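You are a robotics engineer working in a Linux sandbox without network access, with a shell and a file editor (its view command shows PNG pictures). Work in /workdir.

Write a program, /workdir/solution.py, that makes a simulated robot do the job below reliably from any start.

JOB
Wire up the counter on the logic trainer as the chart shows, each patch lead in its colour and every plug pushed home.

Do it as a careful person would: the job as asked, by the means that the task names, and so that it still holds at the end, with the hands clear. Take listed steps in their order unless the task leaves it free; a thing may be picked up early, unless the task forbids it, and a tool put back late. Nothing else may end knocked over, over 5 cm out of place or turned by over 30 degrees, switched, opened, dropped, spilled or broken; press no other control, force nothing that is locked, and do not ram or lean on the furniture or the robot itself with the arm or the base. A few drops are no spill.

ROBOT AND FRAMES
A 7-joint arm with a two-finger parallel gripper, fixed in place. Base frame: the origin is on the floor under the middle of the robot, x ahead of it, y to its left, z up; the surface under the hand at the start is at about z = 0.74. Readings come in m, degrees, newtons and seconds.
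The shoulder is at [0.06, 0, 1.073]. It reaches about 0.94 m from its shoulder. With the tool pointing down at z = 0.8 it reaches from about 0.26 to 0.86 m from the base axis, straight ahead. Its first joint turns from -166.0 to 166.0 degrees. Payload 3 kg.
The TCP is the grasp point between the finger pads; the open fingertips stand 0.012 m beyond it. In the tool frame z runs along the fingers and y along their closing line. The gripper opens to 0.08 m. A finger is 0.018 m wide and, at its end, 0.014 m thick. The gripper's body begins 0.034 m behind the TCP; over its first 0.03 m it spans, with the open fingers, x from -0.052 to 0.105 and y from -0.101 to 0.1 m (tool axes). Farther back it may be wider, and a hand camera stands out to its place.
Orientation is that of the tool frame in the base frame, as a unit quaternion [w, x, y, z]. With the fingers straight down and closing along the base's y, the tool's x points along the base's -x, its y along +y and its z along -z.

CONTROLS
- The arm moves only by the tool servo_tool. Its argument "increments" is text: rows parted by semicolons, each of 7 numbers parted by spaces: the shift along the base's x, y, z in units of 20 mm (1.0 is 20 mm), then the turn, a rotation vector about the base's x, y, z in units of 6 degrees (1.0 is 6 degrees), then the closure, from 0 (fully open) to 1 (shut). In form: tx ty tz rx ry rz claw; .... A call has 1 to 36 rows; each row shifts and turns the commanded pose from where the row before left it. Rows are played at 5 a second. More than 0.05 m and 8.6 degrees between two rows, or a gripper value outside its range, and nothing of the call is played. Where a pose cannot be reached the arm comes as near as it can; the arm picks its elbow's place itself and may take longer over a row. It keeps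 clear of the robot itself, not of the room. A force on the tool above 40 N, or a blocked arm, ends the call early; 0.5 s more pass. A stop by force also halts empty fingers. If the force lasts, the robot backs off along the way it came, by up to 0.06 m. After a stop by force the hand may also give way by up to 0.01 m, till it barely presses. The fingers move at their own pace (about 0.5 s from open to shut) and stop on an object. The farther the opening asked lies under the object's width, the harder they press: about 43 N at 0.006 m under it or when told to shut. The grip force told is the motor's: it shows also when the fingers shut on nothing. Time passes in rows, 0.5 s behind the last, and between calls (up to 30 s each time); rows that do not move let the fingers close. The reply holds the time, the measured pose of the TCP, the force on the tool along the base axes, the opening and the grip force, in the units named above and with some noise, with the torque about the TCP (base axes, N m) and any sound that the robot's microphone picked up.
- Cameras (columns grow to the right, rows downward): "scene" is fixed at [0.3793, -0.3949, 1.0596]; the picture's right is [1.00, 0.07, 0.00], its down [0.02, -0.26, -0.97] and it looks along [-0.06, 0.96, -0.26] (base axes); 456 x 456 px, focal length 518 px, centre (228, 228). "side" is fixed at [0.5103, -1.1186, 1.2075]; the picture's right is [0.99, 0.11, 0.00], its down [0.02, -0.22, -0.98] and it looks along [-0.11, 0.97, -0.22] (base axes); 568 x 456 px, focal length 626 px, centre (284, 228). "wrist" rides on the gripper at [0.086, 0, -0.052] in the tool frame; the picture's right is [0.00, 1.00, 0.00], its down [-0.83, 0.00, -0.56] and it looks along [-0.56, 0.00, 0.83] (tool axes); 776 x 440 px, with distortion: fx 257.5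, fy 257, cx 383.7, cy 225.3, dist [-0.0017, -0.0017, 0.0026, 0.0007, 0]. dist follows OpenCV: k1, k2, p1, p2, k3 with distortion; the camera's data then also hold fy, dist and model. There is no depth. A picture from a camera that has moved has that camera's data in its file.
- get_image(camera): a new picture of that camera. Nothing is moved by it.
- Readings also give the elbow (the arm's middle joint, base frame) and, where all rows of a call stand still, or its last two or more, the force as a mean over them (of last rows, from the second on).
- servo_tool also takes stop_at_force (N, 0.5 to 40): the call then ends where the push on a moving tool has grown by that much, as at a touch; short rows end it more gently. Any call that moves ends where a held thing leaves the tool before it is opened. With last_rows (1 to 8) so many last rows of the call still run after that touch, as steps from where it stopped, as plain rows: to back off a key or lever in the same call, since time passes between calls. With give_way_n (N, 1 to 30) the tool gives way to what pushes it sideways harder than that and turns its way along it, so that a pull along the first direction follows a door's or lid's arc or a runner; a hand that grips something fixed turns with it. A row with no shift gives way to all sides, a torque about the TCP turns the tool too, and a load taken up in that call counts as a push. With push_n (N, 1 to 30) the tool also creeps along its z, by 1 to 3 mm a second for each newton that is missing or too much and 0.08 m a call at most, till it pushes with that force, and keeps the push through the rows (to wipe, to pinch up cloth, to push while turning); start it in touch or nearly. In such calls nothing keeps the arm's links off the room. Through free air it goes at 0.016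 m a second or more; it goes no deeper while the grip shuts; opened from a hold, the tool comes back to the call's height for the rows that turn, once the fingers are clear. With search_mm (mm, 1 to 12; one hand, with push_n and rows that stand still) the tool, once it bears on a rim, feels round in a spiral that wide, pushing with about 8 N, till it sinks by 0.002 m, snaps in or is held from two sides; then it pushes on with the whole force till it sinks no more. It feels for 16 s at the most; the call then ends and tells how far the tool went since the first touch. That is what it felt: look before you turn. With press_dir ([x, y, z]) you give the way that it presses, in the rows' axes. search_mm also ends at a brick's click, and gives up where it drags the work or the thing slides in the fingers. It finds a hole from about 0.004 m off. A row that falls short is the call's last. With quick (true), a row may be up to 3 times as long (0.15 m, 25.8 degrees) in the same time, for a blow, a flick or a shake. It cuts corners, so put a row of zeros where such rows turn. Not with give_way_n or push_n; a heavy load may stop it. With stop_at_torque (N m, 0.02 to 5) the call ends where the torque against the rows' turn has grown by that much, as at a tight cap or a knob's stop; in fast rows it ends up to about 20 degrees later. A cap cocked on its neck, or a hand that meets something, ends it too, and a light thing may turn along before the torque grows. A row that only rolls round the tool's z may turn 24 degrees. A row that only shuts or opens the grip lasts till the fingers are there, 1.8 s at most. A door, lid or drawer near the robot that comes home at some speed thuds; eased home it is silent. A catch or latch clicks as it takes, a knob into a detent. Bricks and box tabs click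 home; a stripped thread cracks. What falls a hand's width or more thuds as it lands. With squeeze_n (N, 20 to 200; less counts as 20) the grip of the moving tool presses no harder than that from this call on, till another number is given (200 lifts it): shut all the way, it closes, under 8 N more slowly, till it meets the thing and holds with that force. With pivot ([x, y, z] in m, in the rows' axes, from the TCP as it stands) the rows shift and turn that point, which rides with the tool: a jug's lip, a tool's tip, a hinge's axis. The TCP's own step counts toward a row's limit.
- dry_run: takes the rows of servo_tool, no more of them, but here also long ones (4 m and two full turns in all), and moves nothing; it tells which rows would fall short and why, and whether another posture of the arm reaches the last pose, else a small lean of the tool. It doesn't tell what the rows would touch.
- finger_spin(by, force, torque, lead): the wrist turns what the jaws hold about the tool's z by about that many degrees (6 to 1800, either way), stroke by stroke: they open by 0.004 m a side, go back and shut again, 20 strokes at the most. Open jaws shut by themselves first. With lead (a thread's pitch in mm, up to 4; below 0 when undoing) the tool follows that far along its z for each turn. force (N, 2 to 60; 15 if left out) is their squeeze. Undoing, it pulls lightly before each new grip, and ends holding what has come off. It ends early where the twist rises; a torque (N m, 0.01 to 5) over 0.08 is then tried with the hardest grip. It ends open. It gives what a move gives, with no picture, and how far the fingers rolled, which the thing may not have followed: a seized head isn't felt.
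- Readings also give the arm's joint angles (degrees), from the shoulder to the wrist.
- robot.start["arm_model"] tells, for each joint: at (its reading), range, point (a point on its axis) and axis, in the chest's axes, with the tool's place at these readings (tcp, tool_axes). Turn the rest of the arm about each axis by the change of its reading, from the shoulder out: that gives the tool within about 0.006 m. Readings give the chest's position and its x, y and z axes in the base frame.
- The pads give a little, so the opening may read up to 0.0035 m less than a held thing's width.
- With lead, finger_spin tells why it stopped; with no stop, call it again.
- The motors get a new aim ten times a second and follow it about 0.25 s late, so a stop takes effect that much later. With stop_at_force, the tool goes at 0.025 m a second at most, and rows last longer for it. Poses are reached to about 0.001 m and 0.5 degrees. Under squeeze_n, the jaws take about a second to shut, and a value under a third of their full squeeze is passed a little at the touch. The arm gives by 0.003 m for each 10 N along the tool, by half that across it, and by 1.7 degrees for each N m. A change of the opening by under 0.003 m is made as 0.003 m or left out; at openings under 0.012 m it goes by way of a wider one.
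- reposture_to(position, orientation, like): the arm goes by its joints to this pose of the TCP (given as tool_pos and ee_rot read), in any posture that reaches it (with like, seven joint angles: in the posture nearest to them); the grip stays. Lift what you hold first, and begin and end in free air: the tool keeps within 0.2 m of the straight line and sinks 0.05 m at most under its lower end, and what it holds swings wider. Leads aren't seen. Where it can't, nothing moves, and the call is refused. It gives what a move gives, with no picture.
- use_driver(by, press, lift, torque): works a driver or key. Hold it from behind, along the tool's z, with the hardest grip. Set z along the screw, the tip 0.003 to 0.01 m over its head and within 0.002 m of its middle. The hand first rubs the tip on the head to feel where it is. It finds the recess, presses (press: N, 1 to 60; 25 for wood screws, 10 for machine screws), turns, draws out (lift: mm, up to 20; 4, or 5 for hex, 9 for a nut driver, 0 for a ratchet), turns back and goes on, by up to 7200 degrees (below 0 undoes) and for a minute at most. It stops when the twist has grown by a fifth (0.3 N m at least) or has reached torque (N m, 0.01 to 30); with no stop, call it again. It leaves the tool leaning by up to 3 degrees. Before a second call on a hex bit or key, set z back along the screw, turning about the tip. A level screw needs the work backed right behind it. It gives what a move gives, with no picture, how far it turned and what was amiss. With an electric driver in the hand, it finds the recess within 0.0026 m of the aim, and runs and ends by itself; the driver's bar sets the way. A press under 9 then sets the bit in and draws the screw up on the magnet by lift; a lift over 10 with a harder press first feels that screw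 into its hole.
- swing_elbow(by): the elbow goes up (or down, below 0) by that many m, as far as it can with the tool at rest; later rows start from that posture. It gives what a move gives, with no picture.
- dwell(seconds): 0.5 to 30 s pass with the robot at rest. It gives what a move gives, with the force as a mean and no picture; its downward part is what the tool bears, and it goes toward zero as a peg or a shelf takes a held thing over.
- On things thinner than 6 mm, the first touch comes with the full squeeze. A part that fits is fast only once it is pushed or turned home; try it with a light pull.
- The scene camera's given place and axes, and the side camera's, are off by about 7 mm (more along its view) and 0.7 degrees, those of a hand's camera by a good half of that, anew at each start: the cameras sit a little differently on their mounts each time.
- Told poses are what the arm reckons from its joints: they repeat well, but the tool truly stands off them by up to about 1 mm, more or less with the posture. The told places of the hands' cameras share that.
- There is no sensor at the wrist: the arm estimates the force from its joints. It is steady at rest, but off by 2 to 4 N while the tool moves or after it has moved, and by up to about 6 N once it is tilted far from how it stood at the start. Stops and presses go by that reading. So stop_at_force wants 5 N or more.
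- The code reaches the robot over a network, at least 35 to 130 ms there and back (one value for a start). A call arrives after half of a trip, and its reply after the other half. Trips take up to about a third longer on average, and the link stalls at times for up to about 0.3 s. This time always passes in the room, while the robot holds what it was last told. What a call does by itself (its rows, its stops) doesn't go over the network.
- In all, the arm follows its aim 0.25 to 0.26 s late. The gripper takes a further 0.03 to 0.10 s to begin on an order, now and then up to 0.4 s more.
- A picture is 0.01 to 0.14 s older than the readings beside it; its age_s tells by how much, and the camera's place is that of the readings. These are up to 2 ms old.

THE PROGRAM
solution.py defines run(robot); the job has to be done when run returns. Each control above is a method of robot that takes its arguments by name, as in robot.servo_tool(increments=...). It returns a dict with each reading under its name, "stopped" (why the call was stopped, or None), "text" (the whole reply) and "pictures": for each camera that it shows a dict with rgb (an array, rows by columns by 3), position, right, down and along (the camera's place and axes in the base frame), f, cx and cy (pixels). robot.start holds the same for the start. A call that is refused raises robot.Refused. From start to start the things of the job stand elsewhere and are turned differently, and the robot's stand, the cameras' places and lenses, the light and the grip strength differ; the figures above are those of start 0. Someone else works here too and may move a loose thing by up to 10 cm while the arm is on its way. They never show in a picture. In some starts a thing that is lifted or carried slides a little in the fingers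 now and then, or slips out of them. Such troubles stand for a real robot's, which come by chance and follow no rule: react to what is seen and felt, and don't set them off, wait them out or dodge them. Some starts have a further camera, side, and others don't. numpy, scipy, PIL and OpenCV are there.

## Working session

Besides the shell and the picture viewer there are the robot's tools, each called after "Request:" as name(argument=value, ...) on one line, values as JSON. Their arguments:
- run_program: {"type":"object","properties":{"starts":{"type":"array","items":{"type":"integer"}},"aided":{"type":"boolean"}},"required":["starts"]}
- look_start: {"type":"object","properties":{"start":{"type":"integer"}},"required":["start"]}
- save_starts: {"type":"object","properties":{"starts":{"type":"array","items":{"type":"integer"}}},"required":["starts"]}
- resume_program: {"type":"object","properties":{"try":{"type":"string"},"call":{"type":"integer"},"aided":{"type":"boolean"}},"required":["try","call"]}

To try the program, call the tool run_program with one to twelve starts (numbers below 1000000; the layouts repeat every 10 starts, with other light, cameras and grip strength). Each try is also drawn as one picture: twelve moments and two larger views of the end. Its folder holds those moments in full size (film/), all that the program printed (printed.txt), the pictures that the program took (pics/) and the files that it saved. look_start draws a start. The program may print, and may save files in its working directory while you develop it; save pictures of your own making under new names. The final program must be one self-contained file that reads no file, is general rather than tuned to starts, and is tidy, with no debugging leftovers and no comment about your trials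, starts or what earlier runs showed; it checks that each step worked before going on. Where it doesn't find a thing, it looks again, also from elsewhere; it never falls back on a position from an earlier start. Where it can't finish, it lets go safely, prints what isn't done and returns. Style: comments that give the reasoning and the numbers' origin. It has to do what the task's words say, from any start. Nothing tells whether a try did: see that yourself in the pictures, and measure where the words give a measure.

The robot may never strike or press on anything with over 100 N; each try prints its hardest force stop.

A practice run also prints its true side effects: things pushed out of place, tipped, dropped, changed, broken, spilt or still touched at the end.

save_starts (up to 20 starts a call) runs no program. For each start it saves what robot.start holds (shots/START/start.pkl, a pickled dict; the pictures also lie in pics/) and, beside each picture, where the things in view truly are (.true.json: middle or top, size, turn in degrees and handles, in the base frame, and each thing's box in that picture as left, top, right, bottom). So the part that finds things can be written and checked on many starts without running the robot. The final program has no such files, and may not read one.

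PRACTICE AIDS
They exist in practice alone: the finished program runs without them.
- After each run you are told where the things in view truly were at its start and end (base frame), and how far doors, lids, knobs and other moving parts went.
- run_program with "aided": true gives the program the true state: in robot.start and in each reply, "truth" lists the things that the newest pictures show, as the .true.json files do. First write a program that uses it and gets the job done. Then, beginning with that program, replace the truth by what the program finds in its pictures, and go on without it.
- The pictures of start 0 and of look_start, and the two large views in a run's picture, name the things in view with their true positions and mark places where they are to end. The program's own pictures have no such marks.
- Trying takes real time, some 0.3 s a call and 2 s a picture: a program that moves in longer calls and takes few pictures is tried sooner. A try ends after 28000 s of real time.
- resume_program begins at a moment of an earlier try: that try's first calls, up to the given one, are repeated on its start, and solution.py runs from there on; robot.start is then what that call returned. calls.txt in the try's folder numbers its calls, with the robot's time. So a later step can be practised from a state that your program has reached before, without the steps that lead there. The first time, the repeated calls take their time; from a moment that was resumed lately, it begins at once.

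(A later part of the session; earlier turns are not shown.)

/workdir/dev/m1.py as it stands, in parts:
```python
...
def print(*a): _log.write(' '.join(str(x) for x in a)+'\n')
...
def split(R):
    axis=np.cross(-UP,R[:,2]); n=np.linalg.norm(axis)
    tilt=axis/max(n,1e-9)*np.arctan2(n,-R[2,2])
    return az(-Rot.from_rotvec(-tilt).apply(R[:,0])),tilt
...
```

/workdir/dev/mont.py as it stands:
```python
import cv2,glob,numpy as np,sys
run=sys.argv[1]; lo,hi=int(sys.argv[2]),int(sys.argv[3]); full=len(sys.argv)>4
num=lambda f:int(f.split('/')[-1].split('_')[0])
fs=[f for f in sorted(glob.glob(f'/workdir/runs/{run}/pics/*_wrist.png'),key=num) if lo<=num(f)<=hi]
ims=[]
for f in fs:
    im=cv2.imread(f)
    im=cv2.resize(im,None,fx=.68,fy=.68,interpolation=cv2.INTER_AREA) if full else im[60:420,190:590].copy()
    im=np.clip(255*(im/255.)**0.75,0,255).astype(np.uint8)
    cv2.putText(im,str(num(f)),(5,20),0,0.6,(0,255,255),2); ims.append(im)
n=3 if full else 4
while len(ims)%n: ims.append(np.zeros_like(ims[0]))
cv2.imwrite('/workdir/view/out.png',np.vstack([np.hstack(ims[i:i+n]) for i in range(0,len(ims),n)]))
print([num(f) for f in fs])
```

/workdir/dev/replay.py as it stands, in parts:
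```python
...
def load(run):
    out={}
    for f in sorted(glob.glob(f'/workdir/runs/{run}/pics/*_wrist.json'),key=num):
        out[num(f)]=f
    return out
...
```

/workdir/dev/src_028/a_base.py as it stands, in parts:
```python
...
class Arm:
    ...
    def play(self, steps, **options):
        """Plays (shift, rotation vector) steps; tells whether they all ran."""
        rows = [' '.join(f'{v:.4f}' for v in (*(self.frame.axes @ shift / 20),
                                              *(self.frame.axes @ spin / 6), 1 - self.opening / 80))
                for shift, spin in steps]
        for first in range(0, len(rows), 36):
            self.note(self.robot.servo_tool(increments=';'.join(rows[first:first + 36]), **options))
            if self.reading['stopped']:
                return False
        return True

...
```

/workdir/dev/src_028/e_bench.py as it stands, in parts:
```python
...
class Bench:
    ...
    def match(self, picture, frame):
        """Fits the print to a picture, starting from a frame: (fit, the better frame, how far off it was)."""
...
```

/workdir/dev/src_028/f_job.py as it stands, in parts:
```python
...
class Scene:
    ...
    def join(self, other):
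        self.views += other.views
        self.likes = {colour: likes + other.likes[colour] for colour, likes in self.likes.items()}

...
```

```bash
cd /workdir; cat > dev/idx.py <<'EOF'
import glob,json,numpy as np,sys
run=sys.argv[1]; lo,hi=int(sys.argv[2]),int(sys.argv[3])
num=lambda f:int(f.split('/')[-1].split('_')[0])
fs=sorted(glob.glob(f'/workdir/runs/{run}/pics/*_wrist.json'),key=num)
calls=[l.split() for l in open(f'/workdir/runs/{run}/calls.txt')]
im=[c for c in calls if c[-1]=='get_image']
out=[]
for f,c in zip(fs[-len(im):],im):
    if lo<=num(f)<=hi:
        j=json.load(open(f)); out.append(f"{num(f)}/{c[0]}@{float(c[1]):.0f}:z{j['position'][2]*1000-774:.0f}")
print(' '.join(out))
EOF
python3 dev/idx.py 029_start111 480 800; echo; python3 dev/idx.py 029_start112 240 620; echo;  python3 dev/idx.py 029_start114 560 800
```

```text
485/437@881:z129 488/440@891:z109 492/444@898:z105 504/455@919:z218 506/457@921:z217 508/459@922:z201 510/461@925:z272 512/463@927:z272 514/465@929:z273 516/467@931:z272 518/469@934:z272 520/471@936:z272 522/473@945:z218 524/475@947:z217 526/477@948:z202 528/479@954:z163 530/481@956:z107 540/490@982:z122 547/497@1000:z129 557/506@1025:z218 559/508@1027:z216 561/510@1028:z203 563/512@1034:z164 565/514@1035:z112 574/523@1061:z122 582/530@1078:z128 584/532@1081:z112 588/536@1088:z106 600/548@1111:z217 602/550@1112:z217 604/552@1114:z202 606/554@1118:z163 608/556@1120:z107 613/560@1127:z217 615/562@1128:z218 617/564@1130:z202 619/566@1134:z163 621/568@1136:z106 626/573@1147:z137 642/588@1197:z202 644/590@1198:z202 646/592@1200:z203 648/594@1203:z217 650/596@1205:z218 652/598@1206:z202 654/600@1214:z163 656/602@1215:z124 662/608@1229:z217 664/610@1231:z217 666/612@1232:z202 668/614@1240:z163 670/616@1241:z126 677/622@1255:z273 679/624@1257:z272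 681/626@1259:z272 683/628@1261:z273 685/630@1263:z272 687/632@1265:z271 689/634@1272:z216 691/636@1274:z219 693/638@1275:z201 701/645@1302:z217 703/647@1303:z217 705/649@1305:z202 707/651@1312:z164 709/653@1314:z123 716/659@1327:z217 718/661@1329:z218 720/663@1330:z201 722/665@1338:z164 724/667@1340:z124 730/673@1353:z272 732/675@1356:z271 734/677@1358:z274 736/679@1360:z273 738/681@1362:z272 740/683@1364:z272 742/685@1372:z217 744/687@1374:z217 746/689@1375:z202 755/696@1400:z217 757/698@1403:z218 759/700@1404:z202 761/702@1412:z163 763/704@1414:z124 769/710@1428:z218 771/712@1430:z218 773/714@1432:z202 775/716@1440:z163 777/718@1441:z125 783/724@1455:z272 785/726@1458:z272 787/728@1460:z272 789/730@1462:z273 792/732@1464:z272 794/734@1466:z272 796/736@1473:z217 798/738@1475:z218 800/740@1476:z202

240/208@405:z164 242/210@406:z106 257/223@442:z217 259/225@443:z217 261/227@445:z202 263/229@448:z162 265/231@450:z107 275/240@472:z122 283/247@490:z128 293/256@517:z217 295/258@519:z217 297/260@520:z202 299/262@524:z164 301/264@526:z109 311/273@549:z123 318/280@564:z129 321/282@567:z113 325/286@574:z106 337/298@597:z217 340/300@598:z218 342/302@600:z201 345/305@604:z217 347/307@606:z217 349/309@608:z202 353/313@616:z137 363/322@637:z138 372/331@658:z138 382/340@679:z137 386/344@689:z272 388/346@692:z272 390/348@694:z272 392/350@696:z272 394/352@699:z272 396/354@701:z272 399/356@720:z217 401/358@721:z218 403/360@723:z202 406/363@730:z216 408/365@731:z218 410/367@733:z202 413/370@737:z217 415/372@739:z217 417/374@740:z202 421/378@748:z136 431/387@769:z138 443/399@797:z137 453/408@818:z138 469/423@872:z202 471/425@874:z203 473/427@875:z202 475/429@878:z217 477/431@879:z217 479/433@880:z202 482/435@889:z163 484/437@890:z107 490/443@908:z217 492/445@909:z217 494/447@911:z202 496/449@919:z163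 498/451@920:z106 505/457@939:z272 507/459@941:z271 509/461@943:z272 511/463@944:z271 513/465@946:z272 515/467@948:z273 517/469@967:z217 519/471@968:z217 521/473@970:z203 539/490@1032:z217 541/492@1034:z217 543/494@1035:z202 546/497@1040:z217 548/499@1041:z216 550/501@1042:z203 554/504@1047:z272 556/506@1049:z272 558/508@1051:z272 560/510@1053:z273 562/512@1055:z272 564/514@1057:z272 566/516@1076:z217 568/518@1078:z218 570/520@1080:z201 587/536@1140:z217 589/538@1141:z218 591/540@1143:z202 594/543@1148:z217 596/545@1150:z217 598/547@1151:z202 601/550@1156:z272 603/552@1157:z272 605/554@1159:z272 607/556@1160:z271 609/558@1162:z272 612/560@1164:z272 614/562@1183:z217 616/564@1184:z218 618/566@1186:z202

566/514@1042:z128 568/516@1043:z143 570/518@1045:z143 573/521@1054:z116 577/525@1060:z113 590/538@1084:z217 592/540@1085:z218 594/542@1086:z203 597/544@1096:z163 599/546@1097:z108 608/555@1120:z122 615/562@1134:z128 617/564@1138:z110 621/568@1144:z107 640/586@1176:z217 642/588@1177:z218 644/590@1179:z202 646/592@1188:z163 648/594@1190:z111 654/600@1200:z123 662/607@1216:z129 665/610@1228:z111 669/614@1234:z104 680/625@1254:z202 682/627@1256:z202 684/629@1257:z203
```

View /workdir/runs/029_start111/film.png

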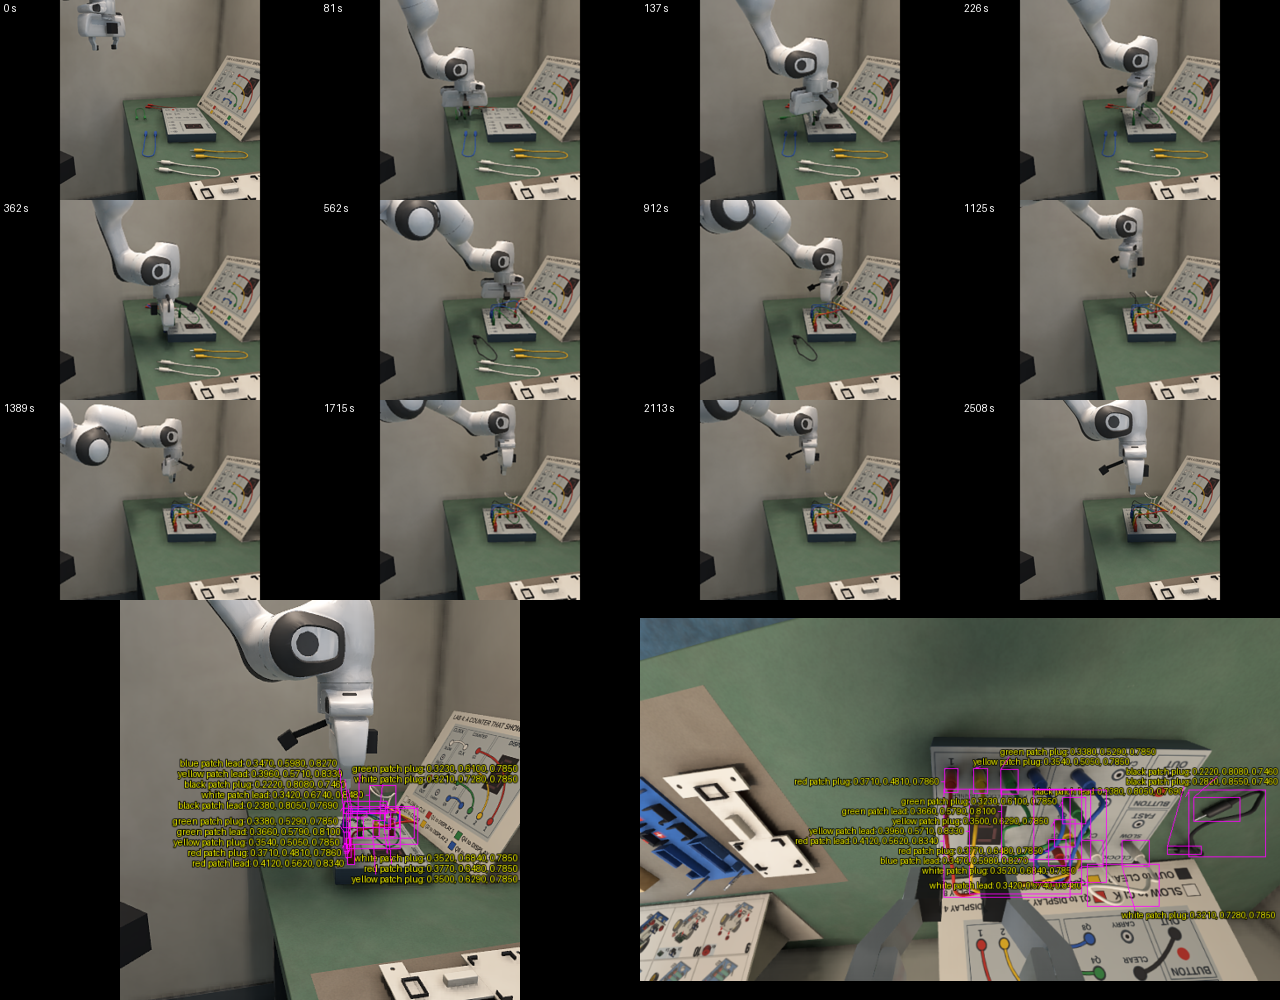

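```bash
cd /workdir; python3 dev/mont.py 029_start111 528 670; cp view/out.png view/a.png; python3 dev/mont.py 029_start112 263 353; cp view/out.png view/b.png; python3 dev/replay.py 029_start111 528 530 540 547 563 565 574 582 606 608 654 656 668 670 687 689 691 693 707 709; sed -n '600,645p' runs/029_start111/calls.txt | tr '\n' ';' | sed 's/servo_tool/s/g; s/get_image/IMG/g'; cat runs/029_start111/printed.txt | head -8
```

```text
[528, 530, 540, 547, 557, 559, 561, 563, 565, 574, 582, 584, 588, 600, 602, 604, 606, 608, 613, 615, 617, 619, 621, 626, 642, 644, 646, 648, 650, 652, 654, 656, 662, 664, 666, 668, 670]
[263, 265, 275, 283, 293, 295, 297, 299, 301, 311, 318, 321, 325, 337, 340, 342, 345, 347, 349, 353]
[347.66872407 609.44630101 774.46446245] -54.35372043487325 [-2.13850239  0.46104328 -0.67163161  0.40550818  0.04887105  0.26769585]
528 fit 0.55 slid [-0.7  0.4  0. ] tcp [ 137.  -170.3  111.1] side 168 tilt [-0.  -0.1  0. ]
530 fit None slid None tcp [ 161.3 -129.3   54.5] side 168 tilt [-0.1 -0.   0. ]
540 fit 0.78 slid [1.3 1.3 0. ] tcp [-188.5   12.9   69.6] side 1 tilt [-0.   0.2  0. ]
547 fit 0.83 slid [-0.5 -0.1  0. ] tcp [-152.9   13.9   76.3] side 0 tilt [-0.1 -0.3  0. ]
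563 fit None slid None tcp [-209.7 -167.9  111.6] side -159 tilt [ 0.1 -0.2  0. ]
565 fit None slid None tcp [-210.7 -122.1   60.1] side -160 tilt [ 0.  -0.3  0. ]
574 fit 0.8 slid [0.1 0.1 0. ] tcp [-188.    13.    69.1] side 0 tilt [-0.3  0.   0. ]
582 fit 0.83 slid [-0.  -0.1  0. ] tcp [-161.8   13.8   75.4] side 0 tilt [-0.2 -0.2  0. ]
606 fit 0.84 slid [-0.9 -0.1  0. ] tcp [-146.7  -71.8  111.5] side -117 tilt [ 0.5  0.1 -0. ]
608 fit None slid None tcp [-179.   -38.1   54.6] side -118 tilt [-0.  -0.6  0. ]
654 fit 0.85 slid [0.4 0.7 0. ] tcp [-203.1  -26.4  110.9] side 52 tilt [-0.4 -0.1  0. ]
656 fit None slid None tcp [-236.3  -15.2   72.1] side 52 tilt [ 0.   0.4 -0. ]
668 fit 0.83 slid [0.1 0.1 0. ] tcp [-200.7  -25.4  110.5] side 56 tilt [-0.2  0.2  0. ]
670 fit None slid None tcp [-235.4  -16.    73.6] side 56 tilt [-0.2  0.2  0. ]
687 fit 0.8 slid [-0.3 -0.2  0. ] tcp [-192.8  -18.8  219.1] side -90 tilt [ 0.1 -0.   0. ]
689 fit 0.78 slid [-0.3 -0.2  0. ] tcp [-231.4  -44.8  164.5] side -90 tilt [ 0.4 -0.3  0. ]
691 fit 0.73 slid [0.3 0.  0. ] tcp [-160.7   20.2  166.5] side -90 tilt [-0.1  0.3  0. ]
693 fit 0.77 slid [-0.6  0.1  0. ] tcp [-223.   -35.4  149.3] side -90 tilt [ 0.3 -0.3  0. ]
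707 fit 0.85 slid [0.8 0.2 0. ] tcp [-203.7  -26.5  111.3] side 52 tilt [-0.1 -0.   0. ]
709 fit None slid None tcp [-236.   -16.2   71.2] side 52 tilt [-0.2  0.4  0. ]
600 1213.5 s IMG;601 1215.1 s s;602 1215.2 s IMG;603 1218.1 s s;604 1219.3 s s;605 1220.2 s s;606 1224.8 s s;607 1229.0 s reposture_to;608 1229.1 s IMG;609 1230.5 s s;610 1230.6 s IMG;611 1232.0 s s;612 1232.2 s IMG;613 1239.3 s reposture_to;614 1239.5 s IMG;615 1241.1 s s;616 1241.2 s IMG;617 1243.7 s s;618 1245.0 s s;619 1245.8 s s;620 1250.6 s s;621 1254.9 s reposture_to;622 1255.1 s IMG;623 1257.2 s s;624 1257.3 s IMG;625 1259.1 s s;626 1259.2 s IMG;627 1261.0 s s;628 1261.3 s IMG;629 1263.1 s s;630 1263.2 s IMG;631 1265.0 s s;632 1265.1 s IMG;633 1272.1 s reposture_to;634 1272.3 s IMG;635 1273.7 s s;636 1273.8 s IMG;637 1275.2 s s;638 1275.3 s IMG;639 1287.1 s s;640 1289.3 s s;641 1290.6 s s;642 1291.5 s s;643 1298.5 s s;644 1301.6 s reposture_to;645 1301.8 s IMG;black plug for CLEAR: the plug gave way at the wall
black lead: the plug is not as it seemed
black lead: the plug is not as it seemed
black lead: something lies under the fingers
black lead: something lies under the fingers
black lead: something lies under the fingers
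black lead: something lies under the fingers
black lead: something lies under the fingers
```

View /workdir/view/a.png

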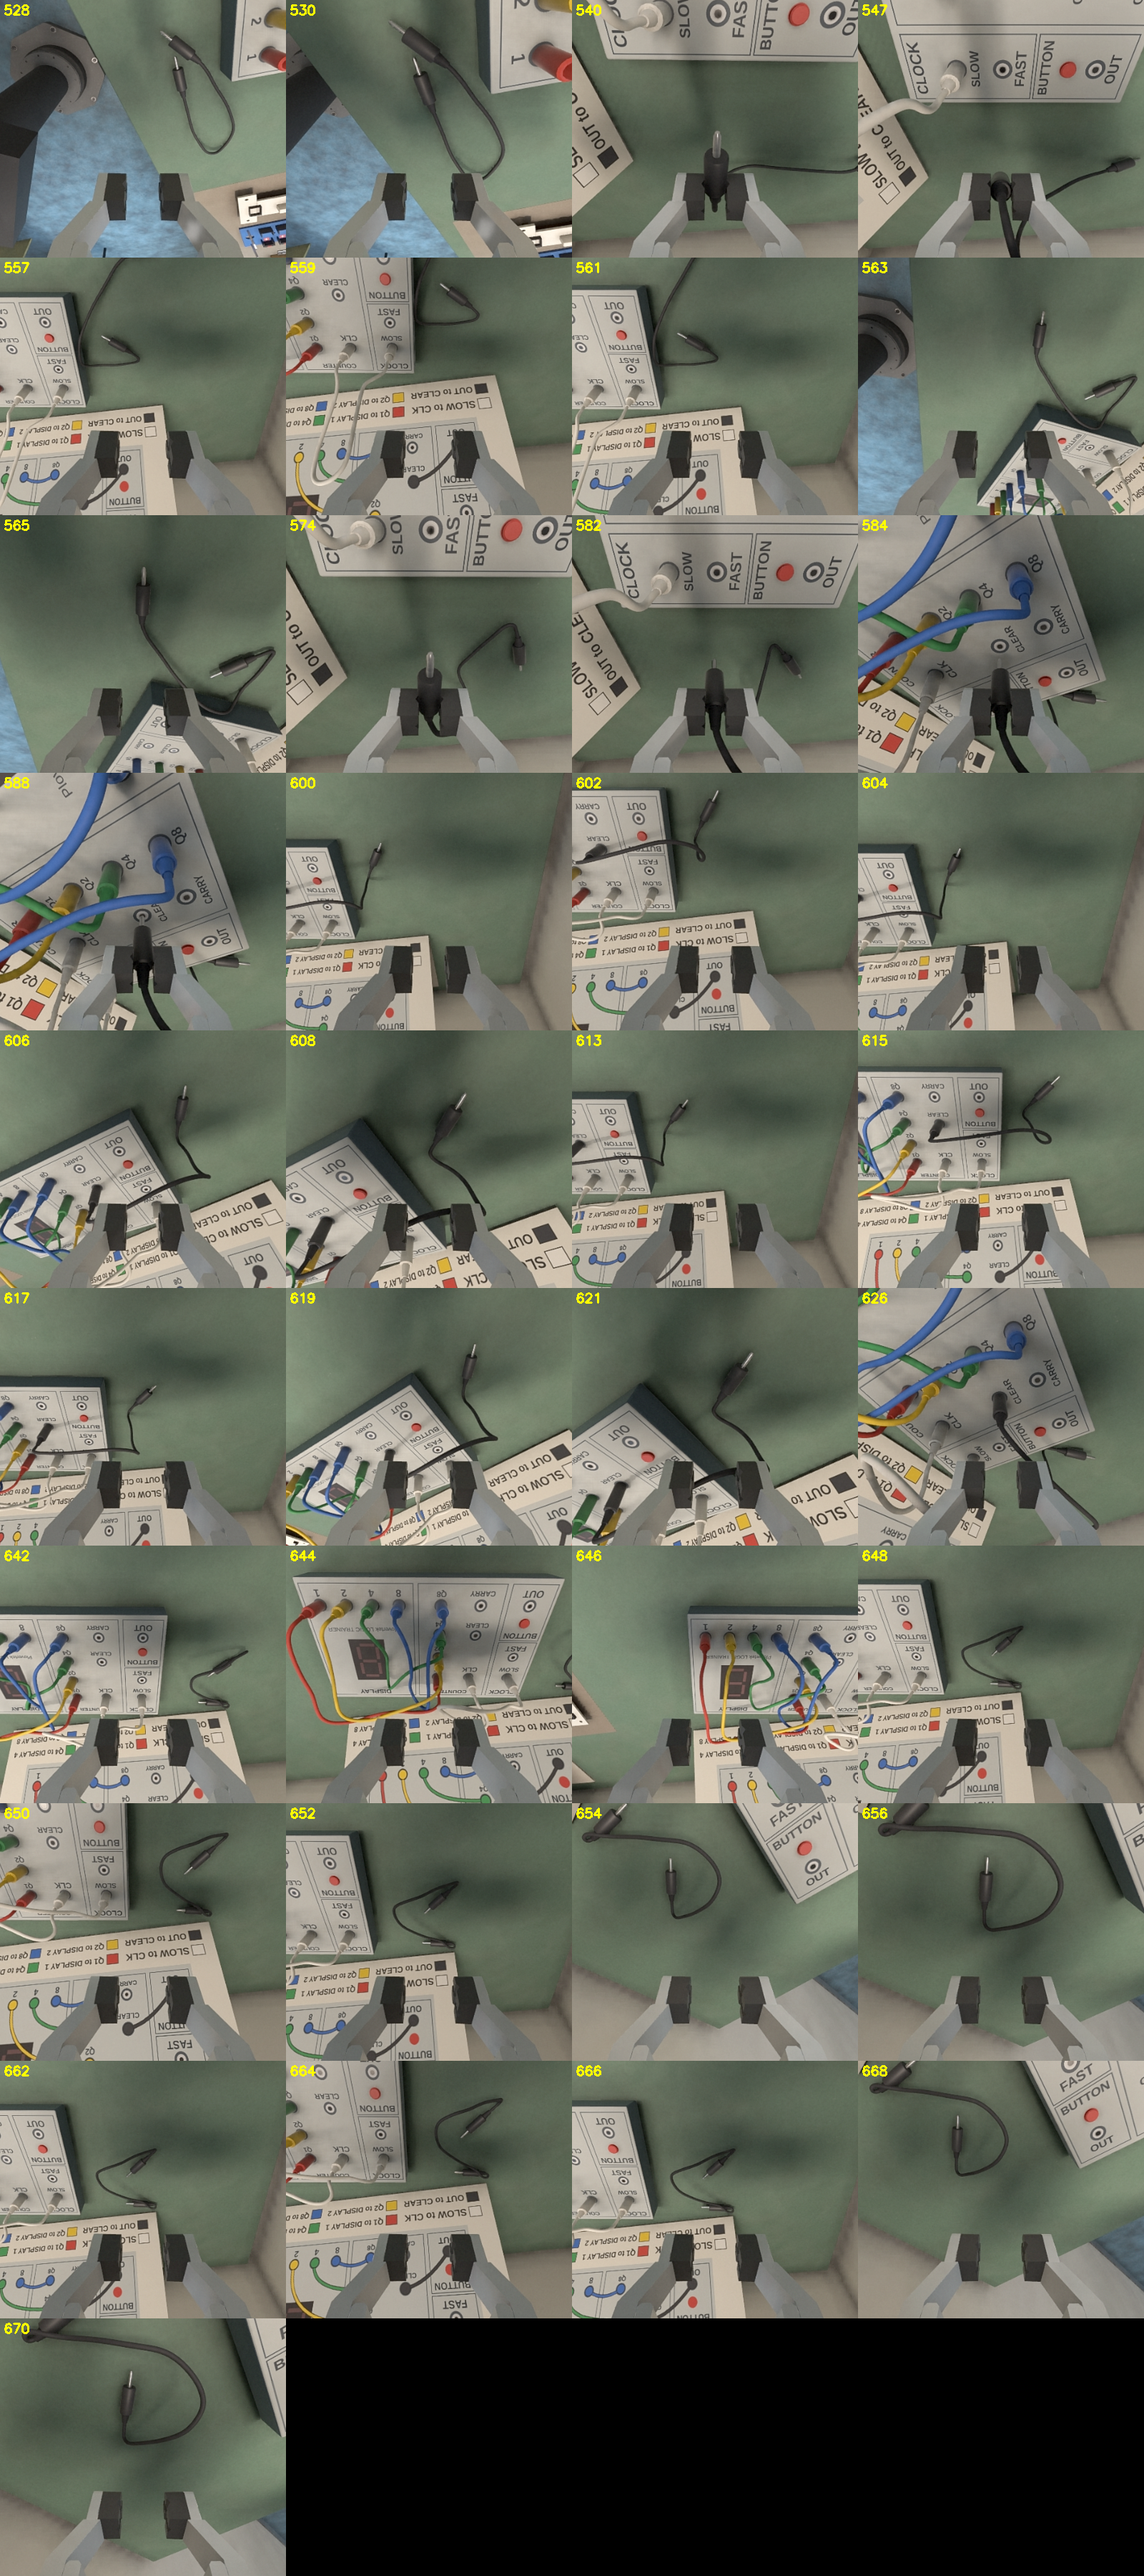

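View /workdir/view/b.png

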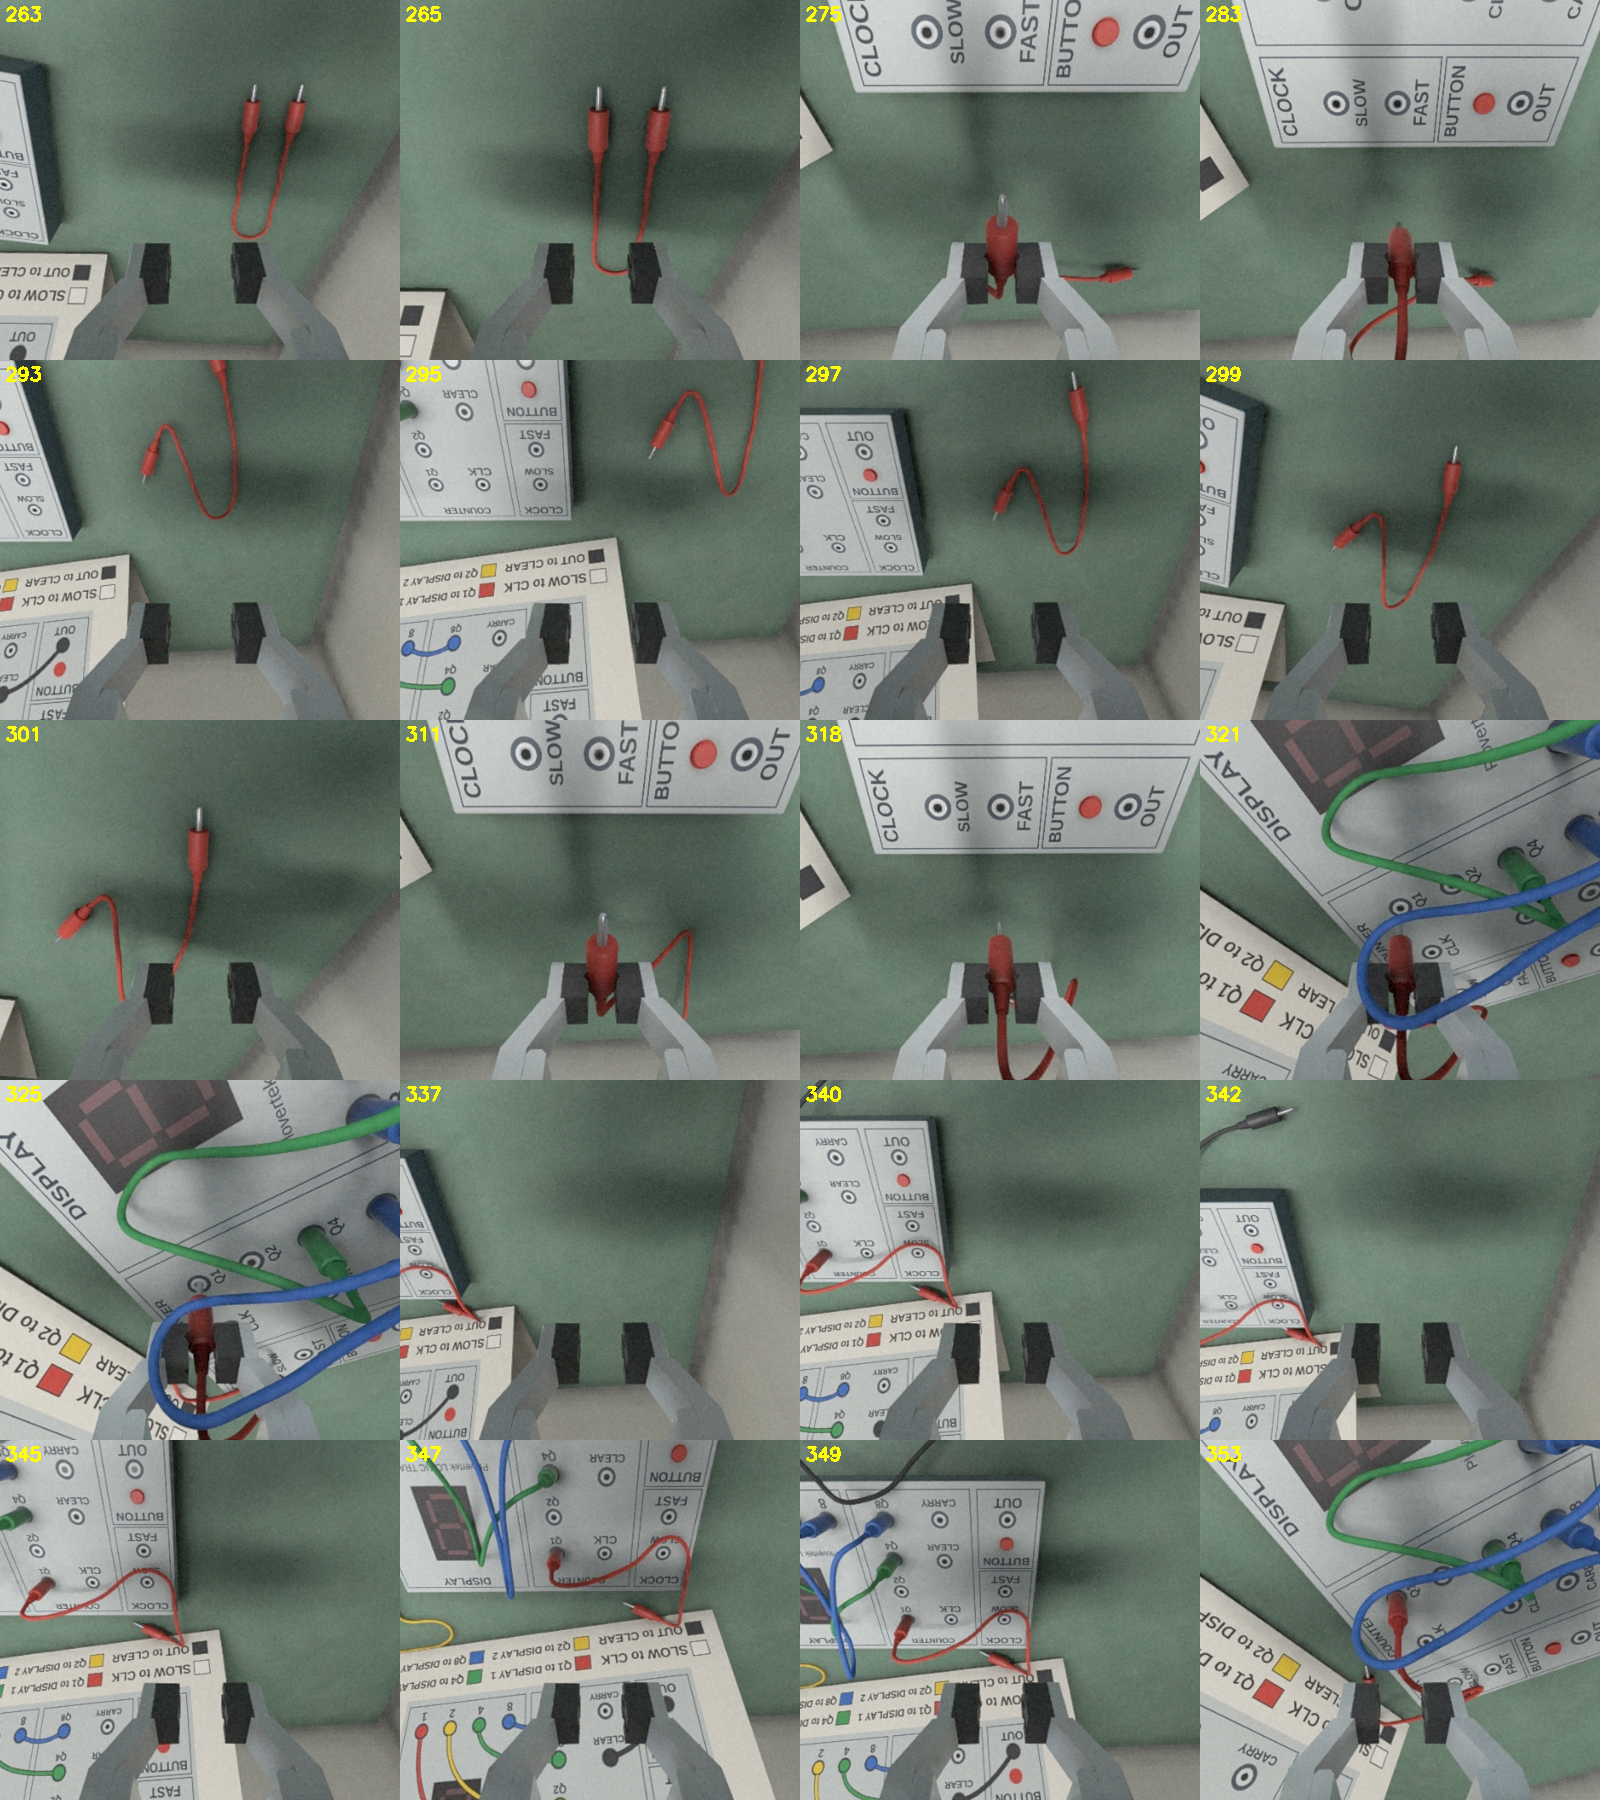

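```bash
cd /workdir; cat > dev/mont2.py <<'EOF'
import cv2,numpy as np,sys
ims=[]
for a in sys.argv[1:]:
    if '_' in a: run=a; continue
    im=cv2.imread(f'/workdir/runs/{run}/pics/{int(a):03d}_wrist.png')[40:380,170:570].copy()
    im=np.clip(255*(im/255.)**0.75,0,255).astype(np.uint8); cv2.putText(im,a,(5,20),0,0.6,(0,255,255),2); ims.append(im)
while len(ims)%4: ims.append(np.zeros_like(ims[0]))
cv2.imwrite('/workdir/view/out.png',np.vstack([np.hstack(ims[i:i+4]) for i in range(0,len(ims),4)]))
EOF
python3 dev/mont2.py 029_start112 453 469 479 484 521 543 570 591 029_start114 617 621 642 682; sed -n '568,586p' runs/029_start114/calls.txt | tr '\n' ';' | sed 's/servo_tool/s/g; s/get_image/IMG/g'; echo; sed -n '408,424p;473,491p;520,537p' runs/029_start112/calls.txt | tr '\n' ';' | sed 's/servo_tool/s/g; s/get_image/IMG/g'; echo; grep -c "flat False" runs/02[2-6]*/log.txt | grep -v ':0'; cat > dev/t64.py <<'EOF'
import glob,re,ast,numpy as np
rows=[]
for f in sorted(glob.glob('/workdir/runs/02[3-6]*/log.txt')):
    L=open(f).read().split('\n'); r=[]
    for i,l in enumerate(L):
        m=re.match(r"   flat (\w+) (\[.*?\])",l)
        if m:
            t=re.match(r"## upright c (\[.*?\]) tilt (\d+)",L[i+1])
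            if t: r.append((ast.literal_eval(m[2])[0],int(t[2]),m[1]=='True',ast.literal_eval(t[1])))
    print(f.split('/')[3],' '.join(f"{a:.0f}:{b}{'' if c else '!'}" for a,b,c,d in r)); rows+=r
a=np.array([(r[0],r[1]) for r in rows]); 
for lo in np.arange(-7,4.1,1): 
    s=a[(a[:,0]>=lo-.5)&(a[:,0]<lo+.5),1]; print(lo,len(s),np.sort(s)[-8:])
EOF
python3 dev/t64.py
```

```text
568 1143.5 s IMG;569 1144.9 s s;570 1147.4 s s;571 1148.5 s s;572 1150.5 s s;573 1152.5 s s;574 1153.2 s s;575 1154.8 s s;576 1157.3 s s;577 1159.3 s s;578 1161.3 s s;579 1163.2 s s;580 1165.2 s s;581 1166.1 s s;582 1166.9 s s;583 1168.2 s s;584 1173.6 s s;585 1176.0 s reposture_to;586 1176.1 s IMG;
408 817.6 s IMG;409 820.7 s s;410 821.6 s s;411 827.0 s s;412 828.1 s s;413 835.9 s s;414 842.0 s s;415 843.5 s s;416 850.1 s s;417 855.8 s s;418 858.6 s s;419 861.4 s s;420 862.1 s s;421 868.8 s s;422 872.0 s reposture_to;423 872.1 s IMG;424 873.5 s s;473 969.8 s IMG;474 978.0 s reposture_to;475 980.3 s s;476 981.5 s s;477 983.7 s s;478 984.6 s s;479 992.4 s s;480 1000.1 s s;481 1001.5 s s;482 1003.0 s s;483 1008.8 s s;484 1014.5 s s;485 1017.3 s s;486 1020.6 s s;487 1021.6 s s;488 1028.9 s s;489 1032.4 s reposture_to;490 1032.4 s IMG;491 1033.8 s s;520 1080.3 s IMG;521 1091.9 s reposture_to;522 1093.8 s s;523 1094.9 s s;524 1096.1 s s;525 1097.0 s s;526 1104.8 s s;527 1111.9 s s;528 1113.5 s s;529 1116.0 s s;530 1122.5 s s;531 1125.3 s s;532 1128.5 s s;533 1129.4 s s;534 1136.4 s s;535 1140.0 s reposture_to;536 1140.0 s IMG;537 1141.2 s s;
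runs/024_start65/log.txt:1
runs/025_start73/log.txt:1
runs/025_start75/log.txt:1
runs/026_start76/log.txt:2
runs/026_start83/log.txt:1
023_start58 
024_start63 -6:0 -5:0 -6:1 -5:1 -3:4 -3:73 -5:1 -4:1
024_start64 -4:0 -4:1 -4:72 -3:0 -1:4 -2:1 -3:1 -5:1 -2:0 -3:1
024_start65 -2:12 -7:1 -3:1 -7:92 -7:91! -1:0 -5:86 -4:1 -1:1 -3:1
024_start66 -4:0 -5:1 -4:0 0:1 -5:1 -5:0 -2:1 -3:1 -3:1 -4:1
024_start67 -5:1 -1:0 -2:1 -4:0 -2:0 -2:1 0:0 -2:1 -0:0 -1:2
024_start68 -4:0 -4:0 -3:1 -5:1 -3:1 -4:1 -2:1 -4:0 -3:0 -0:2
024_start69 -6:1 -5:1 -5:72 -2:7 -5:0 -4:1 -4:1 -6:0 -3:0 -4:1 -3:1 -3:0
024_start70 -5:0 -6:1 -6:3 -4:4 -3:1 -4:1 -3:0 -6:0 -2:0 -4:0 -2:1 -3:0
024_start71 -7:1 -7:0 -2:6 -2:0 -2:0 -2:1 -2:0 -5:1 -6:0 -2:0 -2:1 -3:1 -1:1
024_start72 -5:0 -6:0 -6:0 -6:0 0:0 -4:1 0:1 -4:1 -3:10 -4:1 -2:8
025_start73 -7:0 -7:0 -6:0 -6:0 -3:7 -6:0 -5:0 -6:72 -2:90 -0:3 -4:2 -7:107! -5:4 -4:1 -6:1 -2:1 -6:0 -3:1 -6:0 3:1 -6:1
025_start74 -5:0 -6:1 -5:0 -3:0 -4:0 -4:2 -6:0 -2:0 -4:0 0:0 -0:0 -4:4 -7:0
025_start75 -6:1 -1:1 -4:73 -2:0 3:74 -2:0 -3:3 -3:0 -5:0 -6:0 -7:34 -7:51! -4:1 -2:0 -3:10 0:2 -3:1
026_start76 -6:0 -1:1 -7:79! -2:1 -1:0 -2:0 -0:0 -2:0 -2:0 -2:1 -2:0 0:1 -7:4 -7:92! -4:1
026_start77 -4:1 -6:1 -5:1 -3:1 -6:0 -7:0 -4:0 -4:1 -5:1 -4:0
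026_start80 -6:1 -7:0 -4:1 -5:2 -4:3 -7:0 -3:1 -4:1 -3:1 -0:0
026_start83 -7:1 -6:0 -7:3 -7:13 -6:0 -7:24! -5:1 -3:2 -5:1 -7:1 -4:1 -7:22 -4:1 -1:0 -1:0 -2:2
-7.0 23 [ 24.  34.  51.  79.  91.  92.  92. 107.]
-6.0 26 [ 1.  1.  1.  1.  1.  1.  1. 72.]
-5.0 29 [ 1.  1.  1.  2.  3.  4. 72. 86.]
-4.0 35 [ 1.  1.  2.  2.  3.  4.  4. 72.]
-3.0 36 [ 2.  3.  4.  7. 10. 10. 73. 73.]
-2.0 29 [ 1.  1.  1.  1.  2.  7. 12. 90.]
-1.0 15 [1. 1. 1. 1. 2. 4. 6. 8.]
0.0 10 [0. 0. 0. 1. 1. 2. 2. 3.]
1.0 3 [0. 0. 1.]
2.0 0 []
3.0 2 [ 1. 74.]
4.0 0 []
```

View /workdir/view/out.png

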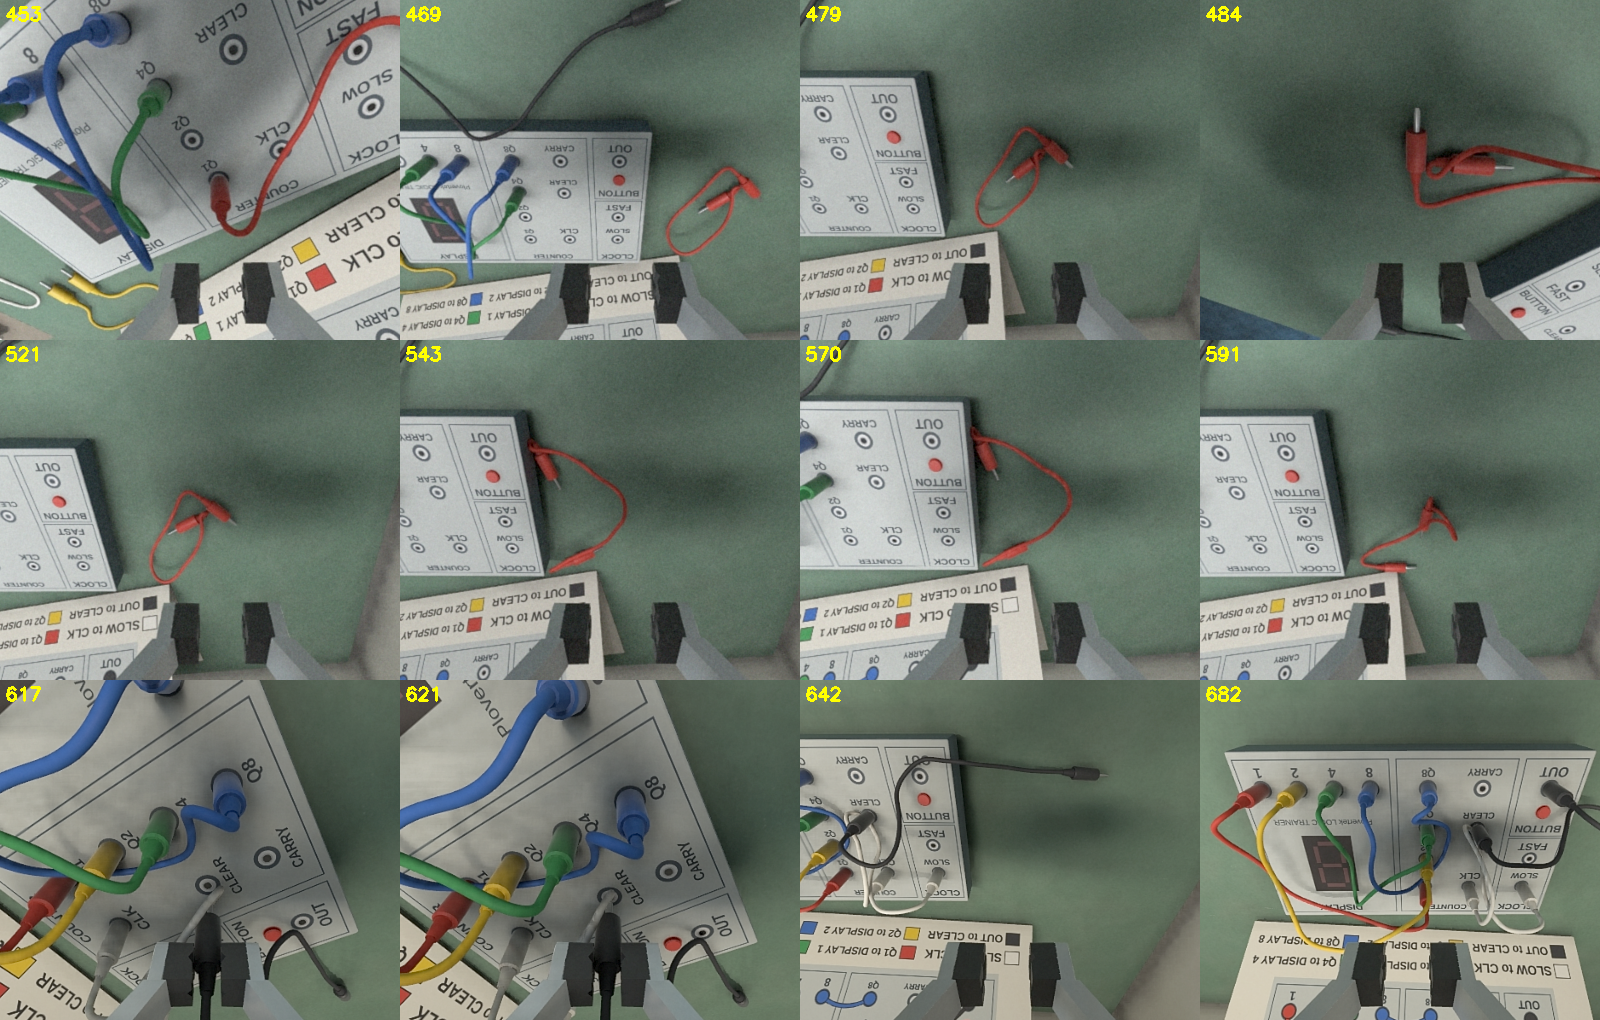

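```bash
cd /workdir; ls; wc -l src/*.py solution.py; cat build.sh
```

```text
__pycache__
build.sh
dev
pics
runs
shots
solution.py
src
start0
t34.pkl
view
   308 src/a_base.py
    36 src/b_cal.py
    35 src/c_see.py
   230 src/d_fit.py
   144 src/e_bench.py
   704 src/f_job.py
    37 src/x_dbg.py
  1402 solution.py
  2896 total
#!/bin/bash
# build.sh [final | exp.py]
cd /workdir/src
if [ "$1" = final ]; then cat [a-w]_*.py | grep -v '#D$' | cat -s | python3 -c "
import sys,re
s=sys.stdin.read()
s=re.sub(r'\n+(?=(def |class ))','\n\n\n',s)
print(s.rstrip())" > ../solution.py
elif [ -n "$1" ]; then cat [a-w]_*.py x_dbg.py ../dev/harness.py ../dev/$1 > ../solution.py
else cat [a-w]_*.py x_dbg.py > ../solution.py; fi
python3 -m py_compile ../solution.py && wc -l ../solution.py
```

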